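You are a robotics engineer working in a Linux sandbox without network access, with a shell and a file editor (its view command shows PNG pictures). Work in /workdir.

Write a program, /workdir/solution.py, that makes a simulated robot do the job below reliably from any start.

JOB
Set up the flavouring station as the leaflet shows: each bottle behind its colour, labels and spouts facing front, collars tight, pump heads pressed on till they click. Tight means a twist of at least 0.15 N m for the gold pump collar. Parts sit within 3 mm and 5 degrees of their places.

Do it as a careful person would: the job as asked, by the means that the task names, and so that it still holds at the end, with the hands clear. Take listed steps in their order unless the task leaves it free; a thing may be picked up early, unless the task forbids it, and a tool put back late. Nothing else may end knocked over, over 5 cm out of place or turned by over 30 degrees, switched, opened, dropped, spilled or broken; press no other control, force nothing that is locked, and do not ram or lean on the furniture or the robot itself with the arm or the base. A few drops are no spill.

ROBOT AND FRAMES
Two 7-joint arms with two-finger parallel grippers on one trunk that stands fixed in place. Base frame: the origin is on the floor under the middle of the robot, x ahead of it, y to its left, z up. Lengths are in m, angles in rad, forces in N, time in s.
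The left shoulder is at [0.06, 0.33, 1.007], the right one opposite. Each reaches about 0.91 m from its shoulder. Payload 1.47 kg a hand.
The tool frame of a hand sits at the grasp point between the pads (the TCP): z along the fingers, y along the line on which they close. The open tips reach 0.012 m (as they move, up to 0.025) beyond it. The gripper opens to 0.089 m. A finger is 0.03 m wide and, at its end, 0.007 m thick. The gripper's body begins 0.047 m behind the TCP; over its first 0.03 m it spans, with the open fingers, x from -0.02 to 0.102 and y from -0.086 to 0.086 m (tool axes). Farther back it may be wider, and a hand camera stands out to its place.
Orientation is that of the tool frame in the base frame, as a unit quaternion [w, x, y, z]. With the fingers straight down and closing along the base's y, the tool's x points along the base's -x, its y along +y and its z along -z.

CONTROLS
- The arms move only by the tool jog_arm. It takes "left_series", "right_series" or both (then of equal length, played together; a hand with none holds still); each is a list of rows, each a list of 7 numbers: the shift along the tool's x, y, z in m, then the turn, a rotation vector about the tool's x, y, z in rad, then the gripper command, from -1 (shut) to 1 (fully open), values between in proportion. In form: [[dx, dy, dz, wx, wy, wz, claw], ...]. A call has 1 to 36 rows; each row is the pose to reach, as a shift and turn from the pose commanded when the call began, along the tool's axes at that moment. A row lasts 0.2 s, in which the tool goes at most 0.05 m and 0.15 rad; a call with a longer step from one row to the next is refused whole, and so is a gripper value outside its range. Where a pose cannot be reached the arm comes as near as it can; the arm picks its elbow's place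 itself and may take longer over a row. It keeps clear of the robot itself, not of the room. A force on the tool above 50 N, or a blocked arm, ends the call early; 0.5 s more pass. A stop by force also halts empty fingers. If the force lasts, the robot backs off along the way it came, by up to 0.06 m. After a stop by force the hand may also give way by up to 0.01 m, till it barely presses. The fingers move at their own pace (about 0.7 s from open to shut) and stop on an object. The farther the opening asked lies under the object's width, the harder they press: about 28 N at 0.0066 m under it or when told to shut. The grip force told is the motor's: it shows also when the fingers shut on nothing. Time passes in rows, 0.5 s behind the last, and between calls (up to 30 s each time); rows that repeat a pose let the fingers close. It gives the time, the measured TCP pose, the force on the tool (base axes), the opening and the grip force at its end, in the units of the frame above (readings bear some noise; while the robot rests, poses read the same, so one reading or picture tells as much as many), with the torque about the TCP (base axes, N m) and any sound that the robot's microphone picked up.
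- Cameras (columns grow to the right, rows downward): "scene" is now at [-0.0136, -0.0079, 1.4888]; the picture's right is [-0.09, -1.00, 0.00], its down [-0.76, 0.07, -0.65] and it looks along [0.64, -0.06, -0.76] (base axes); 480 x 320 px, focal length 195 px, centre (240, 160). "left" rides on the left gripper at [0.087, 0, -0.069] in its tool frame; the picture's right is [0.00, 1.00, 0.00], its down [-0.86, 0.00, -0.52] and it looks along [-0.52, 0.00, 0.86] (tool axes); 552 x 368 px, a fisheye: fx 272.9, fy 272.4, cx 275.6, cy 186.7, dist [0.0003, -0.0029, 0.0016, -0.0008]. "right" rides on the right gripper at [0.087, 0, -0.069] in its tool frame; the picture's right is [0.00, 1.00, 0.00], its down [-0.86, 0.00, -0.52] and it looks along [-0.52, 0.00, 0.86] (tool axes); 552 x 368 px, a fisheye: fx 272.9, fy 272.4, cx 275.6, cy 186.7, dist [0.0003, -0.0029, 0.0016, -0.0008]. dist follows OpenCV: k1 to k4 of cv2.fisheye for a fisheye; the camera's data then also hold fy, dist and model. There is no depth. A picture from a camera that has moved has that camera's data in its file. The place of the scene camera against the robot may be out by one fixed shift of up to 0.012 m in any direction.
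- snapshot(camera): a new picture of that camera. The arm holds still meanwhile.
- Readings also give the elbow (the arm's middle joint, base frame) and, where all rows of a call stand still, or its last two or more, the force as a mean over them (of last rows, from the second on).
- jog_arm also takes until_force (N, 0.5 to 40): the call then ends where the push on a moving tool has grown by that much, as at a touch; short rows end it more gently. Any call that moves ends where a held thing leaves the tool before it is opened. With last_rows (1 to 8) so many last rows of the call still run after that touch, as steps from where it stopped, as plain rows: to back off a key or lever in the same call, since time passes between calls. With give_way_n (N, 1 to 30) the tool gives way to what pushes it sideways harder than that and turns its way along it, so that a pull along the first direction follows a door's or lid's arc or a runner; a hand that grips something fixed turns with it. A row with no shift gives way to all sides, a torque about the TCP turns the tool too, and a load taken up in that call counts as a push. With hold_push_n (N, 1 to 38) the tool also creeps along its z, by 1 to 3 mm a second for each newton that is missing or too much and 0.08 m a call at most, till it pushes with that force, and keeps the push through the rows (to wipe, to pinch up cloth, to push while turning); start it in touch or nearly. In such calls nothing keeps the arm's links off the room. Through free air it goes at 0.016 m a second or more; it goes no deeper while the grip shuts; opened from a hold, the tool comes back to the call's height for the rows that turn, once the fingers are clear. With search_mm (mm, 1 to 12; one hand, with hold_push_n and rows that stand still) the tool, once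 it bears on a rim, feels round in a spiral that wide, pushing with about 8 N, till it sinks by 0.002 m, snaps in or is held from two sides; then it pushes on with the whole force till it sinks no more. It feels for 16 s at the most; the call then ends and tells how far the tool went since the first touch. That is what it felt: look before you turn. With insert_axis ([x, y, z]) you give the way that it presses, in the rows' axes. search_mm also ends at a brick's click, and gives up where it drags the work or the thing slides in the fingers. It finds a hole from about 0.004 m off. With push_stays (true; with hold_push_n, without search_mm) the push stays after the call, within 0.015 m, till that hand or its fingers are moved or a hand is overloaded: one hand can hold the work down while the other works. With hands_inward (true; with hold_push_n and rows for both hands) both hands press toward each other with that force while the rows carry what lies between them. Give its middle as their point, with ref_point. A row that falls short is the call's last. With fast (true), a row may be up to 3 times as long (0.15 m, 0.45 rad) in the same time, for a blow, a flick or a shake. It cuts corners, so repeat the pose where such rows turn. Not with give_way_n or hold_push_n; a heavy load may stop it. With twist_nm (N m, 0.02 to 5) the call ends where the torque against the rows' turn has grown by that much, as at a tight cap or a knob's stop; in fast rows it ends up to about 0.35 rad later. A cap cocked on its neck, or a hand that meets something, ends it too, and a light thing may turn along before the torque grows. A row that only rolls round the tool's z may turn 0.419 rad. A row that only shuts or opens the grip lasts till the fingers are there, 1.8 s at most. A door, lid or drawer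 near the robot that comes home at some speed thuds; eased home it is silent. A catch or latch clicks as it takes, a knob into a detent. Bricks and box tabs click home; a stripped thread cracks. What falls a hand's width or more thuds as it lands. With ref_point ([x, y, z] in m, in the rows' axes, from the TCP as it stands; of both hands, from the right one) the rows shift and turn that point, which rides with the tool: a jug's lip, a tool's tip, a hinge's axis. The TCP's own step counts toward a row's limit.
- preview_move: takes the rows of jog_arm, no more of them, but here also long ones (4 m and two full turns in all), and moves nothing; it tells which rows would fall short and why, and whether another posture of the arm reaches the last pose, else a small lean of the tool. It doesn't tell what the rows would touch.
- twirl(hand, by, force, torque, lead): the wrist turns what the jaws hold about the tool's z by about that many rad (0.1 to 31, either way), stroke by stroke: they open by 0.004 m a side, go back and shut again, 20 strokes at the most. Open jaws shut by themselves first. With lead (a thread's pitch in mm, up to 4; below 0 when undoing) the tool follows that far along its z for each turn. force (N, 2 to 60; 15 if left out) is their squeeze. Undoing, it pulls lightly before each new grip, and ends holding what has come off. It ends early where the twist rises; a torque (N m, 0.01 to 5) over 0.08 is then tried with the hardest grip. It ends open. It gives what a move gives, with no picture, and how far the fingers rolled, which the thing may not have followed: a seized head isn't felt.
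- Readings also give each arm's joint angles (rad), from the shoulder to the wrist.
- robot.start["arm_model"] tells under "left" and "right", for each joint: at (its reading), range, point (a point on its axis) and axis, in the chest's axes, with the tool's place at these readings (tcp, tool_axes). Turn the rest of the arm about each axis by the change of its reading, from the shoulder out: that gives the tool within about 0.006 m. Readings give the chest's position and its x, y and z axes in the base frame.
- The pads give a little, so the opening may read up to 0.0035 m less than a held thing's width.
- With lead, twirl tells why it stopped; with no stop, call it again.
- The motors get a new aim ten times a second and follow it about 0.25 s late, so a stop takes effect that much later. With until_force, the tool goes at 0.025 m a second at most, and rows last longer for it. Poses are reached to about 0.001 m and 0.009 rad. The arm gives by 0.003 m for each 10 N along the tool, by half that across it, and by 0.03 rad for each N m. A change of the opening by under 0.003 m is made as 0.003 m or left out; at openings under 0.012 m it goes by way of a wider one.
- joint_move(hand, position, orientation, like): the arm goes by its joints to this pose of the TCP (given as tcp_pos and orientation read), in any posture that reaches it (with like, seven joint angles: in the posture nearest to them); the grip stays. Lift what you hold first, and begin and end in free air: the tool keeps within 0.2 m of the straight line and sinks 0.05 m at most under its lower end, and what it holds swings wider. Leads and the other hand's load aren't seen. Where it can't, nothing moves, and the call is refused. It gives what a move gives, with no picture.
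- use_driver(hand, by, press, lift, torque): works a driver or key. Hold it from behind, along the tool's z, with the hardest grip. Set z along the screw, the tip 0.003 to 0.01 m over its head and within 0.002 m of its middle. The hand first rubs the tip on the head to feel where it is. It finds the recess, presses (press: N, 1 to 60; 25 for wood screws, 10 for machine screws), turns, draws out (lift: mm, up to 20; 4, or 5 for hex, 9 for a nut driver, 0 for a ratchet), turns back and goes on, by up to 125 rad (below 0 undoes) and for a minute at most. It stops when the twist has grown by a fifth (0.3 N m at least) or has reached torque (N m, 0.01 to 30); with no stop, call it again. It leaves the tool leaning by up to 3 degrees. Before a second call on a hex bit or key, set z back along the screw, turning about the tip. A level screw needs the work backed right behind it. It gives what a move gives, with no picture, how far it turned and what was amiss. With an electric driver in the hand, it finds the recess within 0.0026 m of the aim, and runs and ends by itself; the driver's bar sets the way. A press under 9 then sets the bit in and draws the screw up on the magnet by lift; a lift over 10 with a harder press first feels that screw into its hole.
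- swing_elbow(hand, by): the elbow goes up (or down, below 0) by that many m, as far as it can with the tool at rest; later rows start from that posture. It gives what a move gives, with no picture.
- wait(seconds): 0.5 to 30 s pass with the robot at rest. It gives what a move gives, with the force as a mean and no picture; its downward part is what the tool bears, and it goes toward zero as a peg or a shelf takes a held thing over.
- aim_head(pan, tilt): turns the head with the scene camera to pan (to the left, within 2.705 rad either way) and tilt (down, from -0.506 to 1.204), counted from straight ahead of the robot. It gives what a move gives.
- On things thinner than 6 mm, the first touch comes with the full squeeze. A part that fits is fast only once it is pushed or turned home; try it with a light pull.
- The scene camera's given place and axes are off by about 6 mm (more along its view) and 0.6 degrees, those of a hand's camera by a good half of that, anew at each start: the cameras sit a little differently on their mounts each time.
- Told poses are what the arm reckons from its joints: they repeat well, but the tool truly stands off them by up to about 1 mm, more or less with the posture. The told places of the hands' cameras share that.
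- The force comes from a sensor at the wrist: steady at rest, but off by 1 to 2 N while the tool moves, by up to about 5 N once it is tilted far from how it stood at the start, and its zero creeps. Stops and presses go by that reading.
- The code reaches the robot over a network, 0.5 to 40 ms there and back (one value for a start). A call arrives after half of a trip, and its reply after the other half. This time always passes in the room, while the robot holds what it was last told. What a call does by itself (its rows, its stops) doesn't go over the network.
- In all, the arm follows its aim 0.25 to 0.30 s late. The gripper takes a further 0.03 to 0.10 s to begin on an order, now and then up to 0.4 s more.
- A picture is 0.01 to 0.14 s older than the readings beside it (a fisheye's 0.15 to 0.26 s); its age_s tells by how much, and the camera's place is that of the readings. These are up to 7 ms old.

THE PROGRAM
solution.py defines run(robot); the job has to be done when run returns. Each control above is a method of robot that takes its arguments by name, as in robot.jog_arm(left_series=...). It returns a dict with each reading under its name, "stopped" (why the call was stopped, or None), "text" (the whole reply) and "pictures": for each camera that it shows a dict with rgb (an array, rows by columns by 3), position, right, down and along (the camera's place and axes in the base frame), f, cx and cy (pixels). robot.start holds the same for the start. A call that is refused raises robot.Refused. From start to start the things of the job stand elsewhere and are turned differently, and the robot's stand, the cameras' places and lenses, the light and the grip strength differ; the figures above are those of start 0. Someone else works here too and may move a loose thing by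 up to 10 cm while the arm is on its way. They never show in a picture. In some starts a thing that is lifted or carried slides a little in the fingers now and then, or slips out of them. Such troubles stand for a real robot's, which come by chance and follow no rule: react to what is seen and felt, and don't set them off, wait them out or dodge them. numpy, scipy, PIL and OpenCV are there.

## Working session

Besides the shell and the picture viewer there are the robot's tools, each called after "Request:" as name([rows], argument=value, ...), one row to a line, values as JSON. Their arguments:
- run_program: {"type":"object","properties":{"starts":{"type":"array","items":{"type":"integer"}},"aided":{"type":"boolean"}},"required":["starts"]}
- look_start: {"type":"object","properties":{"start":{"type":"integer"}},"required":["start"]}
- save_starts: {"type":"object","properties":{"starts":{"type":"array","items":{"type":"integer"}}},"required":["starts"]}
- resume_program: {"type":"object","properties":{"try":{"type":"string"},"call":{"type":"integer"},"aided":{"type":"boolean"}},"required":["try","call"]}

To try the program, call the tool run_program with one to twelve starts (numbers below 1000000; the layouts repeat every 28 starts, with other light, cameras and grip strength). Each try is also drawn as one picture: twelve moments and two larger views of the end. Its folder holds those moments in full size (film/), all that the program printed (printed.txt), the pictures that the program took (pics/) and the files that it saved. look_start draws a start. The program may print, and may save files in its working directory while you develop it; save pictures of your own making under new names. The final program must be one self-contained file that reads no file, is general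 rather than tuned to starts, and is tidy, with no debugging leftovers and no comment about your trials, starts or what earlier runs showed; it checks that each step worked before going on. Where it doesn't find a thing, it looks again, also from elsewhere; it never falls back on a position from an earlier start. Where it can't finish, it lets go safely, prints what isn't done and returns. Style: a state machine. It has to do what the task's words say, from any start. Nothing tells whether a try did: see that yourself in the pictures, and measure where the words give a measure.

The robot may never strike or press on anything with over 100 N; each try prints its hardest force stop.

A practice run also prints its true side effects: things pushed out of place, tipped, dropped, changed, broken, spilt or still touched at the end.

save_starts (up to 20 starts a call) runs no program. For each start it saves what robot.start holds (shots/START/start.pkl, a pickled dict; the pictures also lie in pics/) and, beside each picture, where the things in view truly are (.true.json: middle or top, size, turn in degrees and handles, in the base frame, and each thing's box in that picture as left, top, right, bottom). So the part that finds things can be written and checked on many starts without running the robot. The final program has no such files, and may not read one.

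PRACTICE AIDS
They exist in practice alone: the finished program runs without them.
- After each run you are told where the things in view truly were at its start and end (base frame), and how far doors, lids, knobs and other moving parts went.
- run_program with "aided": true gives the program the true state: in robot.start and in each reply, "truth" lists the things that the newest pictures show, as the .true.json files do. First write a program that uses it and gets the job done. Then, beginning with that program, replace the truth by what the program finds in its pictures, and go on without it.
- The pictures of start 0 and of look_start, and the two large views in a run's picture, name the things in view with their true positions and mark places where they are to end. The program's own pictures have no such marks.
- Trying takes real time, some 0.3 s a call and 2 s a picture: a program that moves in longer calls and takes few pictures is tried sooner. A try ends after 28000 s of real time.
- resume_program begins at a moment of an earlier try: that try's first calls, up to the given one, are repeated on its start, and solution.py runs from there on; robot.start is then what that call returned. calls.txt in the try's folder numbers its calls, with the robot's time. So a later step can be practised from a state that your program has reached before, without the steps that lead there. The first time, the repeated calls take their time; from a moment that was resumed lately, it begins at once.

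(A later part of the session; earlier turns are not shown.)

```bash
cd /workdir && cat src/p6_job.py
```

```text
# ---------------------------------------------------------------- the job

TABLE_GUESS = 0.75
STEPS = [(PAN, None), (GRATE, None), *((BOTTLES[colour], colour) for colour in POCKETS),
         *((kind, colour) for kind in (PUMP, COLLAR, HEAD) for colour in POCKETS)]
ZONES = [(-60, 300), (-60, -300), (-190, 0), (-190, 300), (-190, -300)]
PROBES = [(0, 0)] + [(radius * np.cos(angle), radius * np.sin(angle))
                     for radius, angles in ((1.3, (90, 270, 0, 180, 45, 225, 135, 315)), (2.6, range(0, 360, 45)))
                     for angle in np.multiply(angles, DEG)]
MOST_SETBACKS = 6
TIGHT = 0.24


@dataclass(eq=False)
class Part:
    kind: Kind
    frame: np.ndarray
    mounted: bool = False     # a collar or head that sits on its bottle but is not fast yet
    turned: float = 0.0       # how far a collar has been screwed on


def title(step):
    kind, colour = step
    return f"{kind.name} on the {colour} bottle" if kind in (PUMP, COLLAR, HEAD) else kind.name


class Station:
    """The state machine. Each state is a method that gives the next state."""

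    def __init__(self, robot):
        self.robot = robot
        self.arms = [Arm(robot, name) for name in ("left", "right")]
        self.stand = None        # the stand's pose, as last seen
        self.layout = None       # and as first seen
        self.loose = []          # parts that have been seen waiting
        self.done = []           # steps that are finished
        self.part = None         # the part being worked on
        self.in_hand = None      # its pose in the tool frame while it is held
        self.grip = None         # the tool's pose at the part as it takes it
        self.put = None          # and as it puts it in its place
        self.stroke = None       # the angle by which the hand turns a collar at a time
        self.target = None       # the pose in which the part is to be let go
        self.setbacks = 0

    def run(self):
        state = self.find_stand
        while state:
            try:
                state = state()
            except (Trouble, self.robot.Refused) as trouble:
                print(f"{state.__name__}: {trouble}")
                self.setbacks += 1
                state = self.recover if self.setbacks <= MOST_SETBACKS else self.give_up

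    # -- what is where

    @property
    def step(self):
        return next((step for step in STEPS if step not in self.done), None)

    def seat(self, step, fast=True):
        """A part's place; a collar or head that is not fast yet sits higher."""
        kind, colour = step
        sunk = {COLLAR: THREAD_LENGTH, HEAD: HEAD_TRAVEL}.get(kind, 0) * fast
        return self.stand @ pose((kind.seat[0] * MM, POCKETS.get(colour, 0) * MM, kind.seat[1] * MM - sunk))

    def scene(self, *but):
        """The solids that are known, with their poses, but for the parts, steps and shapes given."""
        things = [(STAND, STAND, self.stand)] + [(step, step[0].solids, self.seat(step)) for step in self.done]
        things += [(part, part.kind.solids, self.held if part is self.part and self.holding else part.frame)
                   for part in self.loose]
        return [(solids, frame) for thing, solids, frame in things if thing not in but]

    @property
    def holding(self):
        return self.in_hand is not None

    @property
    def held(self):
        return self.arm.tool @ self.in_hand

    def height(self):
        """How far the held part is above its place."""
        return self.held[2, 3] - self.target[2, 3]

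    # -- getting about

    def travel(self, goal):
        """Takes the working hand, and what it holds, over everything to a pose."""
        arm = self.arm
        body = [(finger_shape(round(arm.opening, 3)) + HAND_BODY, np.eye(4))]
        if self.holding:
            body.append((self.part.kind.solids, self.in_hand))
            obstacles, floor = cloud(self.scene(self.part)), 0.03
        else:
            obstacles, floor = cloud(self.scene()), 0.16 if (PUMP, "blue") not in self.done else 0.06
        arm.glide(*route(arm.aim, goal, cloud(body), obstacles, self.stand[2, 3] + floor))

    def take_arm(self, arm):
        if arm is not self.arm:
            self.park()
        self.arm = arm

    def park(self):
        if distance(self.arm.aim, self.arm.home) > 0.01:
            self.travel(self.arm.home)

    # -- looking

    def recognise(self, view, kind, frame, radius, others):
        """Settles a waiting part near a pose; gives how sure that is, and the pose."""
        turns = np.arange(-4, 4.1, 1 if kind.corner else 4) * DEG if kind.yaws else [0]
        middle = np.multiply(kind.pinch, MM) * UP
        if kind is GRATE:
            frame = sweep(view, kind.afar, frame, radius, 2 * MM, turns, others)[1]
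            frame = sweep(view, kind.solids, frame, 8 * MM, MM, turns, others)[1]
            spread = (3, 3, 5, 3, 8, 3)
            frame = fit(view, kind.solids, frame, spread, others, middle=middle)[1]
            return max((fit(view, kind.solids, frame @ pose((0, bars * 8 * MM, 0)), spread, others, (2, 2, 2), middle)
                        for bars in range(-2, 3)), key=lambda result: result[0])
        frame = sweep(view, kind.solids, frame, radius, 2 * MM, turns, others)[1]
        return fit(view, kind.solids, frame, (3, 3, 0.5, 0.1, 0.1, 4 if kind.yaws else 0.01), others, middle=middle)

    def spot(self, view, kind, centre, radius):
        """Notes the parts of a kind that a picture shows round a point."""
        wanted = sum(step[0] is kind and step not in self.done for step in STEPS)
        centre = np.r_[centre[:2], self.stand[2, 3] + kind.rests * MM]
        yaws = ((-15, 15) if kind is GRATE else (0,)) if kind.yaws else ()
        found = [self.recognise(view, kind, frame, 4 * MM, [])
                 for frame in search(view, kind.afar or kind.solids, centre, radius, yaws, wanted + 3)]
        for share, frame in sorted(found, key=lambda result: -result[0]):
            known = [part for part in self.loose if part.kind is kind]
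            if share > 0.6 and len(known) < wanted and all(distance(frame, part.frame) > 0.022 for part in known):
                self.loose.append(Part(kind, frame))

    def look_at(self, centre, away=0.34):
        self.travel(self.arm.facing(centre, away))
        self.arm.fingers(FULL_OPENING)
        return self.arm.view()

    def survey(self, centre, kinds):
        self.take_arm(self.arms[0 if centre[1] > 0 else 1])
        view = self.look_at(centre)
        for kind in kinds:
            self.spot(view, kind, centre, 0.21)

    def zone(self, place):
        return carry(self.layout, np.r_[place, 0] * MM)

    def search_stand(self, view, centre):
        found = [fit(view, STAND, frame, (8, 8, 0.5 if self.layout is not None else 15, 0.1, 0.1, 4), reaches=(8, 5, 3, 2))
                 for frame in search(view, STAND, centre, 0.2, (0,), 3)]
        return max(found, key=lambda result: result[0], default=(0, None))

    def see_stand(self, view):
        """Brings the stand's pose up to date; tells whether it was still about where it had been."""
        share, frame = fit(view, STAND, self.stand, (2, 2, 0.5, 0.02, 0.02, 1), self.scene(STAND))
        if share < 0.6:
            share, frame = self.search_stand(view, self.stand[:3, 3])
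        if share < 0.55:
            raise Trouble("the stand is not to be made out")
        stayed = distance(frame, self.stand) < 5 * MM
        self.stand = pose(np.r_[frame[:2, 3], self.stand[2, 3]], turn(z=heading(frame)))
        return stayed

    def see_hold(self, view):
        """Finds how the part sits in the fingers."""
        kind = self.part.kind
        spread = {PAN: (0.05, 2, 0.5, 2, 0.2, 0.1), GRATE: (1, 1, 1, 1, 3, 2)}[kind]
        share, frame = fit(view, kind.held, view.tool @ self.in_hand, spread, reaches=(6, 4, 3, 2),
                           middle=np.multiply(kind.pinch, MM))
        if share > 0.5:
            self.in_hand = inverse(view.tool) @ frame

    def see_target(self, view):
        """Finds the part's place on the thing that takes it, which has some play of its own."""
        kind, colour = self.step
        self.target = self.seat(self.step, fast=False)
        if kind in (GRATE, COLLAR, HEAD):
            host = (PAN, None) if kind is GRATE else (PUMP, colour)
            spread, middle = ((1, 1, 0.3, 0.1, 0.1, 0.4), (0, 0, 0)) if kind is GRATE else ((1, 1, 0.3, 0.1, 0.1, 0.01), (0, 0, 0.13))
            share, frame = fit(view, host[0].solids, self.seat(host), spread, self.scene(host), middle=middle)
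            if share > 0.5:
                self.target = pose(np.r_[frame[:2, 3], self.target[2, 3]], turn(z=heading(frame)))

    # -- states

    def find_stand(self):
        for arm in self.arms:
            arm.go(shifted(arm.aim, max(1.1 - arm.aim[2, 3], 0) * UP))
            arm.hop(arm.home, arm.chain.posture(arm.home))
        for x, y, side in ((0.68, 0, 0), (0.68, 0, 1), (0.62, 0.25, 0), (0.62, -0.25, 1)):
            self.arm = arm = self.arms[side]
            centre = np.array([x, y, TABLE_GUESS])
            arm.glide(arm.facing(centre, 0.38))
            share, frame = self.search_stand(arm.view(), centre)
            if share > 0.6:
                self.stand = pose(frame[:3, 3], turn(z=heading(frame)))
                return self.calibrate
            arm.glide(arm.home)
        raise Trouble("the stand is nowhere to be seen")

    def calibrate(self):
        """Finds how the cameras sit on the hands, from the fingers and from the stand seen from several sides."""
        shots = []
        for arm in sorted(self.arms, key=lambda arm: arm is not self.arm):
            self.take_arm(arm)
            pictures = []
            for aside in (-32, 0, 32):
                arm.glide(arm.facing(carry(self.stand, (-0.02, 0, 0.02)), 0.3, aside * DEG))
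                pictures.append(arm.snapshot())
            arm.mount_error = np.eye(4)
            arm.mount_error = fit_fingers([arm.view(picture).with_fingers() for picture in pictures], arm.mount)
            shots += [(self.arms.index(arm), arm.view(picture)) for picture in pictures]
        sights = []
        for number, (side, view) in enumerate(shots):
            def seen(x, side=side, view=view):
                return inverse(view.camera @ screw(x[6 * side:6 * side + 6]))

            def stand(x, seen=seen, first=16 + 3 * number):
                return seen(x) @ shifted(self.stand @ screw([*x[12:15], 0, 0, x[15]]), x[first:first + 3])
            sights += [(view, STAND, stand, []),
                       (view.with_fingers(), finger_shape(view.opening), lambda x, seen=seen, view=view: seen(x) @ view.tool, [])]
        spread = ([3 * MM] * 3 + [0.35 * DEG] * 3) * 2 + [10 * MM] * 3 + [2 * DEG] + [0.5 * MM] * 3 * len(shots)
        x, shares = refine(sights, spread, (10, 7, 5, 3, 2, 2))
        if min(shares[::2]) < 0.55:
            raise Trouble("the pictures of the stand do not agree")
        for side, arm in enumerate(self.arms):
            arm.mount_error = arm.mount_error @ screw(x[6 * side:6 * side + 6])
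        self.layout = self.stand = self.stand @ screw([*x[12:15], 0, 0, x[15]])
        for kinds in sorted((list(BOTTLES.values()), [PUMP]), key=lambda kinds: -kinds[0].zone[1] * self.arm.side):
            self.survey(self.zone(kinds[0].zone), kinds)
        return self.choose

    def choose(self):
        """Picks the part for the next step of the leaflet, looking round for it if need be."""
        if self.step is None:
            return self.finish
        kind = self.step[0]
        for zone in [kind.zone, *ZONES, None]:
            parts = [part for part in self.loose if part.kind is kind]
            if parts:
                self.part = max(parts, key=lambda part: (part.mounted, part.frame[1, 3]))
                return self.locate
            if zone:
                self.survey(self.zone(zone), [kind])
        raise Trouble(f"no {kind.name} is to be seen")

    def locate(self):
        """Chooses a grip and has a close look at the part from a little way off."""
        part, kind = self.part, self.part.kind
        if not kind.yaws:
            part.frame = pose(part.frame[:3, 3])
        if part.mounted and kind is COLLAR:
            own = [step for step in self.done if step[1] == self.step[1]]
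            arm, self.grip, self.stroke = choose_stroke(self.arms, self.seat(self.step), cloud(self.scene(part, *own)))
        else:
            arm, self.grip, self.put = choose_grip(self.arms, kind, part.frame, self.seat(self.step), cloud(self.scene(part)))
        self.take_arm(arm)
        self.travel(lookout(arm, kind, part.frame @ self.grip))
        arm.fingers(FULL_OPENING if kind is PAN else kind.opening * MM)
        view = arm.view()
        share, frame = self.recognise(view, kind, part.frame, 10 * MM, self.scene(part))
        if share < 0.55:
            self.loose.remove(part)
            self.spot(view, kind, part.frame[:3, 3], 0.12)
            raise Trouble(f"the {kind.name} is not where it was")
        part.frame = frame
        return self.close_in

    def close_in(self):
        """Goes to just above the part and makes sure that it is still there."""
        arm, part, kind = self.arm, self.part, self.part.kind
        top = cloud([(kind.solids, part.frame)])[:, 2].max() - carry(part.frame, np.multiply(kind.pinch, MM))[2]
        arm.glide(shifted(part.frame @ self.grip, (top + (32 if part.mounted and kind is COLLAR else 12) * MM) * UP))
        share, frame = fit(arm.view(), kind.solids, part.frame, (2, 2, 0.5, 0.1, 0.1, 1 if kind.yaws else 0.01),
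                           self.scene(part), middle=np.multiply(kind.pinch, MM) * UP)
        self.seen = frame
        if share < 0.15:
            raise Trouble(f"the {kind.name} has been moved")
        return self.grasp

    def grasp(self):
        arm, part, kind = self.arm, self.part, self.part.kind
        tool = part.frame @ self.grip
        arm.go(shifted(tool, (arm.aim[2, 3] - tool[2, 3] - 4 * MM) * UP), opening=kind.opening * MM, within=MM)
        if arm.lower(arm.aim[2, 3] - tool[2, 3], 6, 4 * MM) and arm.tool[2, 3] > tool[2, 3] + 3 * MM:
            raise Trouble(f"the fingers met something on the way to the {kind.name}")
        if part.mounted and kind is COLLAR:
            return self.tighten
        arm.fingers(SHUT)
        self.check_hold()
        self.in_hand = inverse(arm.tool) @ part.frame
        centred = self.in_hand[:3, 3] - carry(self.in_hand, np.multiply(kind.pinch, MM))[1] * np.array([0, 1, 0])
        self.in_hand = pose(centred, self.grip[:3, :3].T)
        if part.mounted:
            return self.press
        if not kind.yaws:
            self.in_hand = self.in_hand @ pose(axes=self.grip[:3, :3] @ self.put[:3, :3].T)
        arm.go(shifted(arm.aim, self.lift()), pace=0.015)
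        self.check_hold()
        return self.bring

    def lift(self):
        """The way that takes a part out of its tray or rack."""
        return (60 if self.part.kind is PUMP else 25) * MM * UP

    def has_hold(self):
        width = self.part.kind.width
        return max(width - 3.5, 1) < self.arm.opening / MM < width + 3

    def check_hold(self):
        if not self.has_hold():
            raise Trouble(f"the fingers do not hold the {self.part.kind.name}")

    def over_seat(self, back, up):
        seat = self.seat(self.step, fast=False)
        return shifted(seat, self.stand[:3, :3] @ (-back * MM, 0, up * MM)) @ inverse(self.in_hand)

    def bring(self):
        """Carries the part to the stand and looks at both."""
        arm, kind = self.arm, self.part.kind
        up = kind.mouth + (20 if kind.corner else 14)
        self.travel(self.over_seat(kind.approach[0], up))
        self.check_hold()
        view = arm.view()
        if not self.see_stand(view):
            return self.bring
        if kind.held:
            self.see_hold(view)
        for back in kind.approach[1:]:
            arm.glide(self.over_seat(back, up))
            view = arm.view()
        self.see_target(view)
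        return self.tuck if kind.corner else self.insert

    def tuck(self):
        """Sets a flat part into its recess corner first, so that the walls guide it."""
        arm, kind = self.arm, self.part.kind
        side = np.sign(ahead(arm.aim)[1]) or 1
        corner = np.multiply(kind.corner, (MM, side * MM, MM))

        def at(back, aside, depth, pitch, roll):
            place = corner + np.array([-back, -side * aside, kind.mouth - depth]) * MM
            return self.target @ pose(place, turn(y=pitch * DEG) @ turn(x=-side * roll * DEG)) @ pose(-corner) @ inverse(self.in_hand)
        arm.go(at(2, 2, -15, 7, 1.6), at(2, 2, -4, 7, 1.6), pace=0.02, within=0.8 * MM)
        self.check_hold()
        caught = arm.feel([at(2, 2, 3.5, 7, 1.6), at(2, -0.9, 3.5, 7, 1.6), at(2, -0.7, 3.5, 7, 0)], 10, MM)
        caught = caught or arm.feel([at(-0.8, -0.4, 3.5, 7, 0), at(-0.6, -0.4, 3.5, 0, 0), at(-0.2, -0.2, 4, 0, 0)], 10, MM)
        if not caught:
            arm.lower(self.height() + 2 * MM, 4, MM)
        if self.height() > kind.home * MM:
            raise Trouble(f"the {kind.name} catches {self.height() / MM:.0f} mm above its place")
        return self.release

    def insert(self):
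        """Lowers the part into its place; where it catches, lifts it a little and tries round about."""
        arm, kind = self.arm, self.part.kind
        clear = (kind.mouth + 4) * MM
        for x, y in PROBES:
            above = shifted(self.target, (x * MM, y * MM, clear)) @ inverse(self.in_hand)
            arm.go(shifted(arm.aim, max(above[2, 3] - arm.aim[2, 3], 0) * UP),
                   shifted(above, max(arm.aim[2, 3] - above[2, 3], 0) * UP), above, pace=0.02, within=0.8 * MM)
            self.check_hold()
            if self.height() < 20 * MM or not arm.lower(self.height() - 8 * MM, 3.5, 3 * MM):
                arm.lower(self.height() + 4 * MM, 3.5, 1.5 * MM)
            if self.height() < kind.home * MM:
                self.part.mounted = kind in (COLLAR, HEAD)
                self.part.frame = self.target
                return {COLLAR: self.regrip, HEAD: self.press}.get(kind, self.release)
            clear = self.height() + 3 * MM
        raise Trouble(f"the {kind.name} catches {self.height() / MM:.0f} mm above its place")

    def regrip(self):
        """Lets the collar settle on the neck, to take it anew in the grip that suits turning."""
        self.let_go()
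        return self.locate

    def twist(self, axis):
        """The torque on the hand about the upright through a point."""
        return (self.arm.torque + np.cross(self.arm.tool[:3, 3] - axis, self.arm.force))[2]

    def tighten(self):
        """Screws the collar down stroke by stroke, the last turns slowly, till it is tight."""
        arm, collar = self.arm, self.part
        axis, first = collar.frame[:3, 3], collar.turned
        while collar.turned < first + 4.5 * 2 * np.pi:
            sunk = min(THREAD_PITCH * collar.turned / (2 * np.pi), THREAD_LENGTH)
            collar.frame = pose(np.r_[axis[:2], self.seat(self.step, fast=False)[2, 3] - sunk])
            start = collar.frame @ self.grip
            back = heading(start @ inverse(arm.aim))
            if back > 5 * DEG:
                arm.fingers(COLLAR.opening * MM)
                arm.play([about(axis, angle) @ arm.aim for angle in np.linspace(0, back, int(back / 0.13) + 2)[1:]])
            arm.go(start, within=MM)
            arm.fingers(SHUT)
            self.check_hold()
            idle = self.twist(axis)
            pace = (6 if sunk + THREAD_PITCH * self.stroke / (2 * np.pi) < 0.93 * THREAD_LENGTH else 2) * DEG
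            angles = np.linspace(0, self.stroke, int(self.stroke / pace) + 2)[1:]
            stop = arm.play([shifted(about(axis, -angle) @ start, -(0.8 * MM + THREAD_PITCH * angle / (2 * np.pi)) * UP)
                             for angle in angles], twist_nm=0.2)
            collar.turned += heading(start @ inverse(arm.tool))
            for _ in range(8 if stop else 0):
                if self.twist(axis) - idle > TIGHT:
                    return self.release
                arm.play([about(axis, -1 * DEG) @ arm.aim] * 3)
        raise Trouble("the collar does not get tight")

    def press(self):
        """Presses the head on, harder each time, till it clicks."""
        for force in (26, 33, 40):
            self.arm.lower(HEAD_TRAVEL + force * 0.45 * MM, force, MM)
            if self.arm.heard:
                return self.release
        raise Trouble("the head does not click")

    def let_go(self):
        arm, kind = self.arm, self.part.kind
        arm.fingers(max(kind.opening * MM, arm.asked))
        self.in_hand = None
        arm.play(arm.path([shifted(arm.aim, 50 * MM * UP)], 0.02))

    def release(self):
        self.part.frame = self.seat(self.step)
        self.let_go()
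        return self.verify

    def verify(self):
        """Looks whether the part is in its place."""
        arm, step, kind = self.arm, self.step, self.part.kind
        if kind.corner:
            view = self.look_at(self.part.frame[:3, 3] - (0.09, 0, 0), 0.24)
        else:
            arm.glide(lookout(arm, kind, shifted(arm.aim, -40 * MM * UP)))
            view = arm.view()
        self.see_stand(view)
        seat = self.seat(step)
        share, frame = fit(view, kind.solids, seat, (2, 2, 3, 1, 4 if kind.corner else 1, 2 if kind.yaws else 0.01),
                           self.scene(self.part), (7, 4, 3, 2), np.multiply(kind.pinch, MM) * UP)
        self.seen = frame
        if kind.corner and share > 0.5 and frame[2, 3] - seat[2, 3] + 0.025 * lean(frame) > 5 * MM:
            self.part.frame = frame
            raise Trouble(f"the {kind.name} does not sit in its place")
        self.loose.remove(self.part)
        self.done.append(step)
        self.setbacks = 0
        for arm in self.arms:
            arm.handicap = 0
        return self.choose

    def free_hand(self):
        """Puts back what is held, and gets the fingers clear."""
        arm = self.arm
        if self.holding and not self.part.mounted and arm.opening > MM:
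            tool = self.part.frame @ self.grip
            arm.play(arm.path([shifted(arm.aim, 15 * MM * UP)], 0.01))
            self.travel(shifted(tool, self.lift()))
            arm.lower(arm.aim[2, 3] - tool[2, 3] + 2 * MM, 3.5, 2 * MM)
        if self.part:
            self.let_go()

    def recover(self):
        """Takes up the step afresh."""
        if self.layout is None:
            return self.find_stand
        self.arm.handicap += 10
        self.free_hand()
        return self.choose

    def give_up(self):
        for step in STEPS:
            if step not in self.done:
                print(f"not done: {title(step)}")
        try:
            self.free_hand()
            if self.layout is not None:
                self.park()
        except (Trouble, self.robot.Refused) as trouble:
            print(f"the hand is not clear: {trouble}")
        return None

    def finish(self):
        self.park()
        return None


def run(robot):
    Station(robot).run()
```

```bash
cd /workdir && cat hooks.py lg.sh dev.py mock.py && ls runs runs/015*
```

```text
# ======== development hooks (not part of the final program)
import pickle as _pk, time as _tm, traceback as _tb
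np.set_printoptions(precision=1, suppress=True, linewidth=220)
_LOG = open('log.txt', 'w'); _PICS = []; _ST = {'state': '', 'truth': [], 'clock': 0, 'n': 0}
_print = print
def _log(*a): _print(*a, file=_LOG, flush=True)
def print(*a): _print('%.0f' % _ST['clock'], *a); _log('!!', *a)
class _Proxy:
    def __init__(s, r): s._r = r; s.start = r.start; s.Refused = r.Refused
    def __getattr__(s, k):
        def call(**kw):
            r = getattr(s._r, k)(**kw); _ST['n'] += 1; _ST['clock'] = r.get('clock', _ST['clock'])
            if k == 'snapshot':
                _ST['truth'] = r.get('truth') or []; S = _ST['S']; arm = S.arms[kw['camera'] == 'right']
                p = dict(r['pictures'][kw['camera']]); p.update(tag=_ST['state'], cam=kw['camera'], truth=r.get('truth'), tcp=arm.tool[:3, 3], R=arm.tool[:3, :3], opening=arm.opening,
                    told=arm.mount_told, mount=arm.mount, stand=S.stand, in_hand=S.in_hand, done=[STEPS.index(d) for d in S.done], loose=[(q.kind.name, q.frame) for q in S.loose], part=S.part and (S.part.kind.name, S.part.frame))
                p['rgb'] = cv2.imencode('.png', p['rgb'])[1]; _PICS.append(p); _log('  #%d pic %d' % (_ST['n'], len(_PICS) - 1))
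            else:
                h = kw.get('hand') or ('left' if 'left_series' in kw else 'right')
                _log('  #%d %.1f %s %s n=%d %s' % (_ST['n'], _ST['clock'], k[:4], h[0], len(kw.get(h + '_series', [])), {a: b for a, b in kw.items() if a in ('until_force', 'twist_nm', 'hold_push_n', 'search_mm')} or ''),
                     np.array(r[h + '_tcp_pos']) * 1e3, 'F', np.array(r[h + '_wrist_force']), 'T %.2f %.2f %.2f' % tuple(r[h + '_ft_torque']), 'op %.1f' % (r[h + '_opening'] * 1e3), 'J', np.array(r[h + '_joint angles']), (r['stopped'] or '')[:14] if 'changed by as much' in (r['stopped'] or '') else (r['stopped'] or '')[:250], r.get('heard') or '', *['%s=%s' % (a, str(b)[:200]) for a, b in r.items() if not a.startswith(('left_', 'right_', 'chest', 'head pan')) and a not in ('clock', 'stopped', 'text', 'pictures', 'truth', 'heard')])
            return r
        return call
_NAMES = {'drip pan': 'drip pan', 'grate': 'grate', 'orange bottle': 'caramel', 'green bottle': 'mint', 'red bottle': 'cherry', 'blue bottle': 'blueberry', 'pump': 'tube', 'collar': 'collar', 'head': 'head', 'stand': 'syrup stand'}
def _cmp(name, solids, F):
    P = carry(F, np.vstack([s.points for s in solids])); L = np.vstack([s.points for s in solids]); c = carry(F, (L.min(0) + L.max(0)) / 2)
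    T = [t for t in _ST['truth'] if _NAMES[name] in t['name']]
    if not T: return '-'
    t = min(T, key=lambda t: np.linalg.norm(c - t['centre']))
    return '%s dyaw %.1f tilt %.1f/%s' % ((c - t['centre']) * 1e3, (heading(F) / DEG - t['yaw'] - 90 + 180) % 360 - 180, lean(F) / DEG, t['tilt'])
def _wrap(name):
    f = getattr(Station, name)
    def g(s, *a):
        old = _ST['state']; _ST['state'] = name; t = _tm.process_time()
        if not a: _log(name.upper(), s.step and (s.step[0].name, s.step[1]))
        if name == 'see_hold': h0 = s.in_hand; _log('  hold0', _cmp(s.part.kind.name, s.part.kind.solids, a[0].tool @ h0))
        try: r = f(s, *a)
        finally: _ST['state'] = old
        if name in ('calibrate', 'see_stand'): _log('  stand', _cmp('stand', STAND, s.stand), *([np.r_[unscrew(q.mount_error)[:3] * 1e3, unscrew(q.mount_error)[3:] / DEG] for q in s.arms] if not a else []))
        if name == 'see_hold' or name == 'see_stand' and not s.part.kind.held:
            if s.in_hand is not None: _log('  hold', _cmp(s.part.kind.name, s.part.kind.solids, a[0].tool @ s.in_hand))
        if name == 'see_target': _log('  target', (s.target - s.seat(s.step))[:3, 3] * 1e3, _cmp('pump', PUMP.solids, shifted(s.seat((PUMP, s.step[1])), (s.target - s.seat(s.step))[:3, 3])) if s.step[0] in (COLLAR, HEAD) else '')
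        if name == 'locate': _log('  part', s.part.kind.name, _cmp(s.part.kind.name, s.part.kind.solids, s.part.frame), s.arm.name, 'tilt %.0f yaw %.0f' % (np.arccos(-s.grip[2, 2]) / DEG, np.arctan2(*ahead(s.grip)[1::-1]) / DEG))
        if name == 'close_in': _log('  seen', (s.seen - s.part.frame)[:3, 3] * 1e3, _cmp(s.part.kind.name, s.part.kind.solids, s.part.frame))
        if name == 'grasp' and s.holding: s.arm.snapshot(); _log('  lifted', _cmp(s.part.kind.name, s.part.kind.solids, s.held))
        if name == 'tighten': _log('  turned %.0f' % (s.part.turned / DEG))
        if name in ('insert', 'tuck'): _log('  height %.1f' % (s.height() * 1e3))
        if name == 'verify' and s.done: _u = unscrew(inverse(s.seat(s.done[-1])) @ s.seen); _log('  placed', s.done[-1][0].name, _cmp(s.done[-1][0].name, s.done[-1][0].solids, s.seat(s.done[-1])), 'seen', _u[:3] * 1e3, _u[3:] / DEG)
        if _tm.process_time() - t > 3: _log('  cpu', name, round(_tm.process_time() - t, 1))
        return r
    g.__name__ = name; setattr(Station, name, g)
for _n in 'find_stand calibrate choose locate close_in grasp bring tuck regrip insert tighten press release finish see_stand see_hold see_target verify recover inspect give_up'.split():
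    if hasattr(Station, _n): _wrap(_n)
_fit = fit
def fit(view, solids, *a, **k):
    r = _fit(view, solids, *a, **k)
    if _ST['state'] in ('see_stand', 'see_hold', 'see_target', 'locate', 'close_in', 'verify', 'inspect'): _log('  share %.2f' % r[0])
    return r
def run(robot):
    S = _ST['S'] = Station(_Proxy(robot))
    try: S.run()
    except Exception: _log(_tb.format_exc()); _print(_tb.format_exc()[-600:])
    finally: _pk.dump(_PICS, open('pics.pkl', 'wb')); _print('done', len(S.done), 'of', len(STEPS), 'clock', _ST['clock'])
#!/bin/sh
# lg.sh run from-pattern nlines
sed -E "s/(left|right) joints allow[^]]*\]//; s/stopped in row [0-9]+ \((left|right) hand\)=.*//; s/ +/ /g; s/'//g" runs/$1/log.txt | awk -v p="$2" -v k="${4:-1}" '$0~p{c++} c>=k' | head -${3:-40} | cut -c1-${W:-200}
from tools import *
import sol as S
from sol import *
np.set_printoptions(precision=2,suppress=True,linewidth=200)
def campose(p): return pose(p['position'],Rotation.from_matrix(np.array([p[k] for k in('right','down','along')]).T).as_matrix())
def told(P,h):
    L=[inverse(pose(p['tcp'],p['R']))@campose(p) for p in P if p['cam']==h]
    return L[0]@screw(np.mean([unscrew(inverse(L[0])@l) for l in L],0))
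def view(p,T,M=None): return View(p,T,T if M is None else M,p['opening'])
def tpose(t):
    return pose([*t['centre'][:2],t['foot_top_z'][0]],turn(z=(t['yaw']+90)*DEG))
def find_t(P,name):
    out={}
    for p in P:
        for t in p['truth'] or []:
            if name in t['name']: out[tuple(t['centre'])]=t
    return list(out.values())
def draw(v,items,f=3,roi=None,gamma=0.8,reach=2):
    im=up(np.ascontiguousarray(v.rgb[:,:,::-1]),f); im=(255*(im/255.)**gamma).astype(np.uint8)
    allp=[]
    for solids,frame,others in items:
        o=Outline(v,solids,frame,others); off,c=o.measure(v,reach); allp.append(o.pixels)
        for q,n,d,cc in zip(o.pixels,o.normals,off,c):
            a=((q+.5)*f-.5); col=(0,255,0) if cc>.5 and abs(d)<.5 else (0,255,255) if cc>.5 and abs(d)<1 else (0,0,255)
            cv2.circle(im,tuple((a*16).astype(int)),16,col,-1,cv2.LINE_AA,4)
    if roi=='auto':
        q=np.vstack(allp)
        if len(q):
            a=np.maximum(q.min(0)-15,0).astype(int); b=(q.max(0)+15).astype(int); im=im[a[1]*f:b[1]*f,a[0]*f:b[0]*f]
    elif roi: im=im[roi[1]*f:roi[3]*f,roi[0]*f:roi[2]*f]
    return im
from scipy.spatial import cKDTree
def bundle(sights,makers,dims,dsig,groups,reaches=(5,4,3,2,2,2)):
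    """sights: (view,makerkey,arg,[group keys],place(*xs),others(*xs)); makers[key](dims,arg)->solids; groups: key->sigma array"""
    dims=dict(dims); names=list(dsig); idx={}; n=len(names)
    for k,s in groups.items(): idx[k]=np.arange(n,n+len(s)); n+=len(s)
    sig=np.r_[[dsig[k] for k in names],np.concatenate([np.array(s,float) for s in groups.values()])]
    x=np.zeros(n); d0=dict(dims)
    for reach in reaches:
        cur={**d0,**{k:d0[k]+x[i]*sig[i] for i,k in enumerate(names)}}
        cache={}; rows=[]
        for v,mk,arg,gs,place,others in sights:
            if (mk,arg) not in cache:
                base=makers[mk](cur,arg); pert=[]
                P0=np.vstack([s.points for s in base]); T0=0
                for k in names:
                    sh=makers[mk]({**cur,k:cur[k]+0.1},arg); D=[]
                    for a,b in zip(base,sh):
                        dd=np.zeros_like(a.points)
                        if True:
                            _,j=cKDTree(np.c_[b.points,0.01*np.abs(b.marks[1])]).query(np.c_[a.points,0.01*np.abs(a.marks[1])])
                            dd=b.points[j]-a.points; dd-=(dd*b.marks[1][j]).sum(1)[:,None]*b.marks[1][j]; dd[np.linalg.norm(dd,axis=1)>0.0003]=0
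                        D.append(dd/0.1)
                    pert.append(np.vstack(D))
                cache[mk,arg]=base,cKDTree(P0),pert
            base,tree,pert=cache[mk,arg]
            xs=lambda x:[x[idx[g]]*sig[idx[g]] for g in gs]
            F=place(*xs(x)); o=Outline(v,base,F,others(*xs(x)))
            if len(o.points)<5: continue
            off,c=o.measure(v,reach); j=tree.query(o.points)[1]
            f=lambda F,P:((v.pixels(carry(F,P))-o.pixels)*o.normals).sum(1)
            cols=[];J=[]
            for i,k in enumerate(names): cols.append(i); J.append(f(F,o.points+pert[i][j]*0.01)/0.01*sig[i])
            for g in gs:
                for i in idx[g]:
                    y=x.copy(); y[i]+=0.01; cols.append(i); J.append(f(place(*xs(y)),o.points)/0.01)
            rows.append((np.array(cols),np.array(J).T,-off,c*min(1,40/len(c))/.09,mk))
        x0=x.copy()
        for scale in (reach,reach/2,reach/4,reach/4):
            H=np.eye(n); g=np.zeros(n); st={}
            for cols,J,r,w,mk in rows:
                e=r+J@(x-x0)[cols]; ww=w/(1+(e/scale)**2)**2
                H[np.ix_(cols,cols)]+=J.T@(ww[:,None]*J); g[cols]+=J.T@(ww*(J@x0[cols]-r)); st.setdefault(mk,[]).append(np.abs(e[w>0]))
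            x=np.linalg.solve(H,g)
    sd=np.sqrt(np.diag(np.linalg.inv(H)))*sig
    print({k:'%.2f±%.2f'%(d0[k]+x[i]*sig[i],sd[i]) for i,k in enumerate(names)})
    print({k:(round(np.median(np.concatenate(e)),2),round((np.concatenate(e)<1).mean(),2)) for k,e in st.items()})
    return {**d0,**{k:d0[k]+x[i]*sig[i] for i,k in enumerate(names)}},{k:x[i]*sig[i] for k,i in idx.items()}
def loadrun(name):
    P=pickle.load(open(f'runs/{name}/pics.pkl','rb'))
    for p in P: p['rgb']=cv2.imdecode(p['rgb'],1)
    return P
def pview(p): return View(p,p['told'],p['mount'],round(p['opening'],4))
KINDS={k.name:k for k in [PAN,GRATE,PUMP,COLLAR,HEAD,*BOTTLES.values()]}
def show(name,idx,out='v/a.png',n=2,f=1.5):
    P=loadrun(name); cv2.imwrite(out,grid([up(bgr(P[i]),f) for i in idx],n))
# kinematic dry run: no pictures, truth stands in for vision
from dev import *
import sys,time
class Robot:
    class Refused(Exception): pass
    def __init__(s,st):
        s.start=pickle.load(open('shots/%d/start.pkl'%st,'rb')); s.r={k:v for k,v in s.start.items()}; s.r['stopped']=None
        s.ch={h:Chain(s.start['arm_model'][h],s.start['chest position']) for h in('left','right')}
        s.q={h:np.array(s.start[h+'_joint angles']) for h in s.ch}; s.cmd={h:s.ch[h].forward(s.q[h])[0] for h in s.ch}
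        s.n=s.hops=0; s.warn=[]; s.S=None; s.elb=0
    def out(s,h):
        T=s.ch[h].forward(s.q[h])[0]; x,y,z,w=Rotation.from_matrix(T[:3,:3]).as_quat(); s.n+=1
        s.r.update({h+'_tcp_pos':T[:3,3],h+'_orientation':[w,x,y,z],h+'_joint angles':s.q[h]})
        q=s.q[h]; s.elb=max(s.elb,(1 if h=='left' else -1)*np.sin(q[0])*np.sin(q[1])*.293)
        if np.abs(q[:6:2]).max()>2 and s.S.layout is not None or abs(q[6])>2.97: s.w('limit %s'%q)
        return dict(s.r)
    def w(s,t): s.warn.append('%s %s %s'%(s.S.step and title(s.S.step),s.S.state,t))
    def joint_move(s,hand,position,orientation,like):
        w,x,y,z=orientation; G=pose(position,Rotation.from_quat([x,y,z,w]).as_matrix()); c=s.ch[hand]; like=np.array(like)
        if distance(c.forward(like)[0],G)>.002: s.w('unreach %s'%G[:3,3])
        if like[3]<.42 or like[3]>2.92: s.w('J4 %s %s'%(G[:3,3],like))
        A=c.forward(s.q[hand])[0]; F=[c.forward(s.q[hand]+t*(like-s.q[hand]))[0] for t in(.25,.5,.75)]
        dev=max(distance(a,b) for a,b in zip(F,between(A,G,(.25,.5,.75))))
        if dev>.012 and s.S.layout is not None: s.w('dev %.0f %s %s'%(dev*1e3,s.q[hand],like))
        s.q[hand]=like; s.cmd[hand]=G; s.hops+=1; s.r['stopped']=None; return s.out(hand)
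    def jog_arm(s,**k):
        h='left' if 'left_series' in k else 'right'; c=s.ch[h]; C=s.cmd[h]; q0=s.q[h]; prev=np.eye(4); s.r['stopped']=None; s.r['heard']=''
        for row in k[h+'_series']:
            d=unscrew(inverse(prev)@screw(np.array(row[:6]))); prev=screw(np.array(row[:6]))
            if np.linalg.norm(d[:3])>.05 or np.linalg.norm(d[3:])>.15: s.w('long row')
            G=C@prev; q=s.q[h]
            for _ in range(8):
                T,J=c.forward(q); e=np.r_[G[:3,3]-T[:3,3],unscrew(G@inverse(T))[3:]]
                q=q+J.T@np.linalg.solve(J@J.T+1e-5*np.eye(6),e)
            if np.abs(q-s.q[h]).max()>.35: s.w('race %.2f %s'%(np.abs(q-s.q[h]).max(),q))
            s.q[h]=q
        s.cmd[h]=G; op=(row[6]+1)/2*FULL_OPENING; S=s.S
        s.r[h+'_opening']=op if op>0 else S.part.kind.width*MM
        s.r[h+'_ft_torque']=[0,0,0]
        if S.state=='press': s.r['heard']='snap'
        if 'twist_nm' in k and S.part.turned>1000*DEG: s.r['stopped']='twist'; s.r[h+'_ft_torque']=[0,0,.3]
        return s.out(h)
class M(Station):
    def run(s):
        state=s.find_stand
        while state: s.state=state.__name__; state=state()
    def search_stand(s,v,c): return 1,s.true_stand
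    def calibrate(s):
        for arm in s.arms:
            s.take_arm(arm)
            for a in (-32,0,32): arm.glide(arm.facing(carry(s.stand,(-.02,0,.02)),.3,a*DEG))
        s.layout=s.stand
        for kinds in ([PUMP],list(BOTTLES.values())): s.survey(s.zone(kinds[0].zone),kinds)
        return s.choose
    def spot(s,v,kind,c,r): s.loose+=[p for p in s.all if p.kind is kind]
    def recognise(s,v,k,f,r,o): return 1,f
    def see_stand(s,v): return True
    def see_hold(s,v): pass
    tl=[]
    def grasp(s):
        s.tl=s.tl+[s.arm.name[0]+'%.0f'%(tilt_of(s.grip)/DEG)+('/%.0f'%(s.stroke/DEG) if s.part.mounted else '')]
        return Station.grasp(s)
_h=Chain.way
def way(c,a,g):
    p=_h(c,a,g)
    if len(p)>9: r.w('fallback %d %s %s'%(len(p),a,p[-1]))
    return p
Chain.way=way
S.fit=lambda v,so,f,*a,**k:(1,f)
Arm.view=lambda s,p=None:None
for st in map(int,sys.argv[1:]):
    T=truth(st); g=lambda n:sorted([t for t in T if n in t['name']],key=lambda t:-t['centre'][1])
    loose=[Part(PAN,tpose(g('drip pan')[0])),Part(GRATE,tpose(g('grate')[0]))]
    for c,n in zip(POCKETS,('caramel','mint','cherry','blueberry')): loose.append(Part(BOTTLES[c],tpose(g(n)[0])))
    loose+=[Part(PUMP,tpose(t)) for t in g('tube')]+[Part(COLLAR,tpose(t)) for t in g('collar')]+[Part(HEAD,shifted(tpose(t),(-.0455,0,0))) for t in g('collar')]
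    for q in loose:
        if abs(heading(q.frame))>2: q.frame=q.frame@pose(axes=turn(z=np.pi))
    r=Robot(st); m=r.S=M(r); m.all=loose; m.true_stand=tpose(g('syrup stand')[0]); t0=time.time()
    try: m.run()
    except Trouble as e: r.w('TROUBLE %s'%e)
    print(st,m.true_stand[:2,3],'done',len(m.done),'calls',r.n,'hops',r.hops,'elbow out %.2f'%r.elb,' '.join(m.tl)); [print('   '+w,flush=True) for w in r.warn[:4]]
runs:
002_start1
004_start0
005_start0
006_start0
007_start0
008_start0
009_start0
010_start0
010_start10
010_start14
010_start3
010_start5
010_start7
011_start0
011_start12
011_start7
012_start0
013_start0
013_start12
013_start3
013_start7
014_start0
015_start0
015_start12
015_start29
015_start3
015_start43
015_start47
015_start53
015_start7

runs/015_start0:
calls.txt
film
film.png
log.txt
pics
pics.pkl
printed.txt
solution.py

runs/015_start12:
calls.txt
film
film.png
log.txt
pics
pics.pkl
printed.txt
solution.py

runs/015_start29:
calls.txt
film
film.png
log.txt
pics
pics.pkl
printed.txt
solution.py

runs/015_start3:
calls.txt
film
film.png
log.txt
pics
pics.pkl
printed.txt
solution.py

runs/015_start43:
calls.txt
film
film.png
log.txt
pics
pics.pkl
printed.txt
solution.py

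runs/015_start47:
calls.txt
film
film.png
log.txt
pics
pics.pkl
printed.txt
solution.py

runs/015_start53:
calls.txt
film
film.png
log.txt
pics
pics.pkl
printed.txt
solution.py

runs/015_start7:
calls.txt
film
film.png
log.txt
pics
pics.pkl
printed.txt
solution.py
```

```bash
cd /workdir && for s in 0 3 7 12 29 43 47 53; do echo "=== $s"; cat runs/015_start$s/printed.txt | cut -c1-170 | head -30; done
```

```text
=== 0
350 insert: the green bottle catches 31 mm above its place
471 insert: the green bottle catches 34 mm above its place
done 18 of 18 clock 1803.2
=== 3
276 insert: the orange bottle catches 33 mm above its place
407 close_in: the blue bottle has been moved
415 close_in: the blue bottle has been moved
423 close_in: the blue bottle has been moved
430 close_in: the blue bottle has been moved
438 close_in: the blue bottle has been moved
456 close_in: the blue bottle has been moved
475 close_in: the blue bottle has been moved
475 not done: blue bottle
475 not done: pump on the orange bottle
475 not done: pump on the green bottle
475 not done: pump on the red bottle
475 not done: pump on the blue bottle
475 not done: collar on the orange bottle
475 not done: collar on the green bottle
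475 not done: collar on the red bottle
475 not done: collar on the blue bottle
475 not done: head on the orange bottle
475 not done: head on the green bottle
475 not done: head on the red bottle
475 not done: head on the blue bottle
done 5 of 18 clock 482.3
=== 7
90 close_in: the drip pan has been moved
97 locate: the drip pan is not where it was
105 close_in: the right hand was stopped: stopped (right hand): the force on the tool passed its limit at 61 N (the readings are from after the stop); the commanded pose 
136 tuck: the drip pan catches 4 mm above its place
171 tuck: the right hand does not reach its goal
211 tuck: the right hand does not reach its goal
246 tuck: the right hand does not reach its goal
246 not done: drip pan
246 not done: grate
246 not done: orange bottle
246 not done: green bottle
246 not done: red bottle
246 not done: blue bottle
246 not done: pump on the orange bottle
246 not done: pump on the green bottle
246 not done: pump on the red bottle
246 not done: pump on the blue bottle
246 not done: collar on the orange bottle
246 not done: collar on the green bottle
246 not done: collar on the red bottle
246 not done: collar on the blue bottle
246 not done: head on the orange bottle
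246 not done: head on the green bottle
246 not done: head on the red bottle
246 not done: head on the blue bottle
done 0 of 18 clock 267.1
=== 12
293 insert: the orange bottle catches 35 mm above its place
476 insert: the red bottle catches 34 mm above its place
509 grasp: the left hand was stopped: stopped in row 5 (left hand): the held thing left the tool; the commanded pose is now the measured one
518 locate: the red bottle is not where it was
563 choose: no red bottle is to be seen
611 choose: no red bottle is to be seen
658 choose: no red bottle is to be seen
712 choose: no red bottle is to be seen
712 not done: red bottle
712 not done: blue bottle
712 not done: pump on the orange bottle
712 not done: pump on the green bottle
712 not done: pump on the red bottle
712 not done: pump on the blue bottle
712 not done: collar on the orange bottle
712 not done: collar on the green bottle
712 not done: collar on the red bottle
712 not done: collar on the blue bottle
712 not done: head on the orange bottle
712 not done: head on the green bottle
712 not done: head on the red bottle
712 not done: head on the blue bottle
done 4 of 18 clock 718.9
=== 29
170 verify: the grate does not sit in its place
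189 locate: the grate is not where it was
233 verify: the grate does not sit in its place
done 18 of 18 clock 1669.6
=== 43
done 18 of 18 clock 1629.6
=== 47
308 close_in: the red bottle has been moved
318 close_in: the red bottle has been moved
328 close_in: the red bottle has been moved
338 close_in: the red bottle has been moved
357 close_in: the red bottle has been moved
379 close_in: the red bottle has been moved
394 close_in: the red bottle has been moved
394 not done: red bottle
394 not done: blue bottle
394 not done: pump on the orange bottle
394 not done: pump on the green bottle
394 not done: pump on the red bottle
394 not done: pump on the blue bottle
394 not done: collar on the orange bottle
394 not done: collar on the green bottle
394 not done: collar on the red bottle
394 not done: collar on the blue bottle
394 not done: head on the orange bottle
394 not done: head on the green bottle
394 not done: head on the red bottle
394 not done: head on the blue bottle
done 4 of 18 clock 406.4
=== 53
135 locate: it found no way there; nothing moved
142 locate: it found no way there; nothing moved
148 locate: it found no way there; nothing moved
154 locate: it found no way there; nothing moved
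161 locate: it found no way there; nothing moved
181 close_in: the arm finds no straight way
184 locate: the arm finds no straight way
184 not done: grate
184 not done: orange bottle
184 not done: green bottle
184 not done: red bottle
184 not done: blue bottle
184 not done: pump on the orange bottle
184 not done: pump on the green bottle
184 not done: pump on the red bottle
184 not done: pump on the blue bottle
184 not done: collar on the orange bottle
184 not done: collar on the green bottle
184 not done: collar on the red bottle
184 not done: collar on the blue bottle
184 not done: head on the orange bottle
184 not done: head on the green bottle
184 not done: head on the red bottle
184 not done: head on the blue bottle
done 1 of 18 clock 199.0
```

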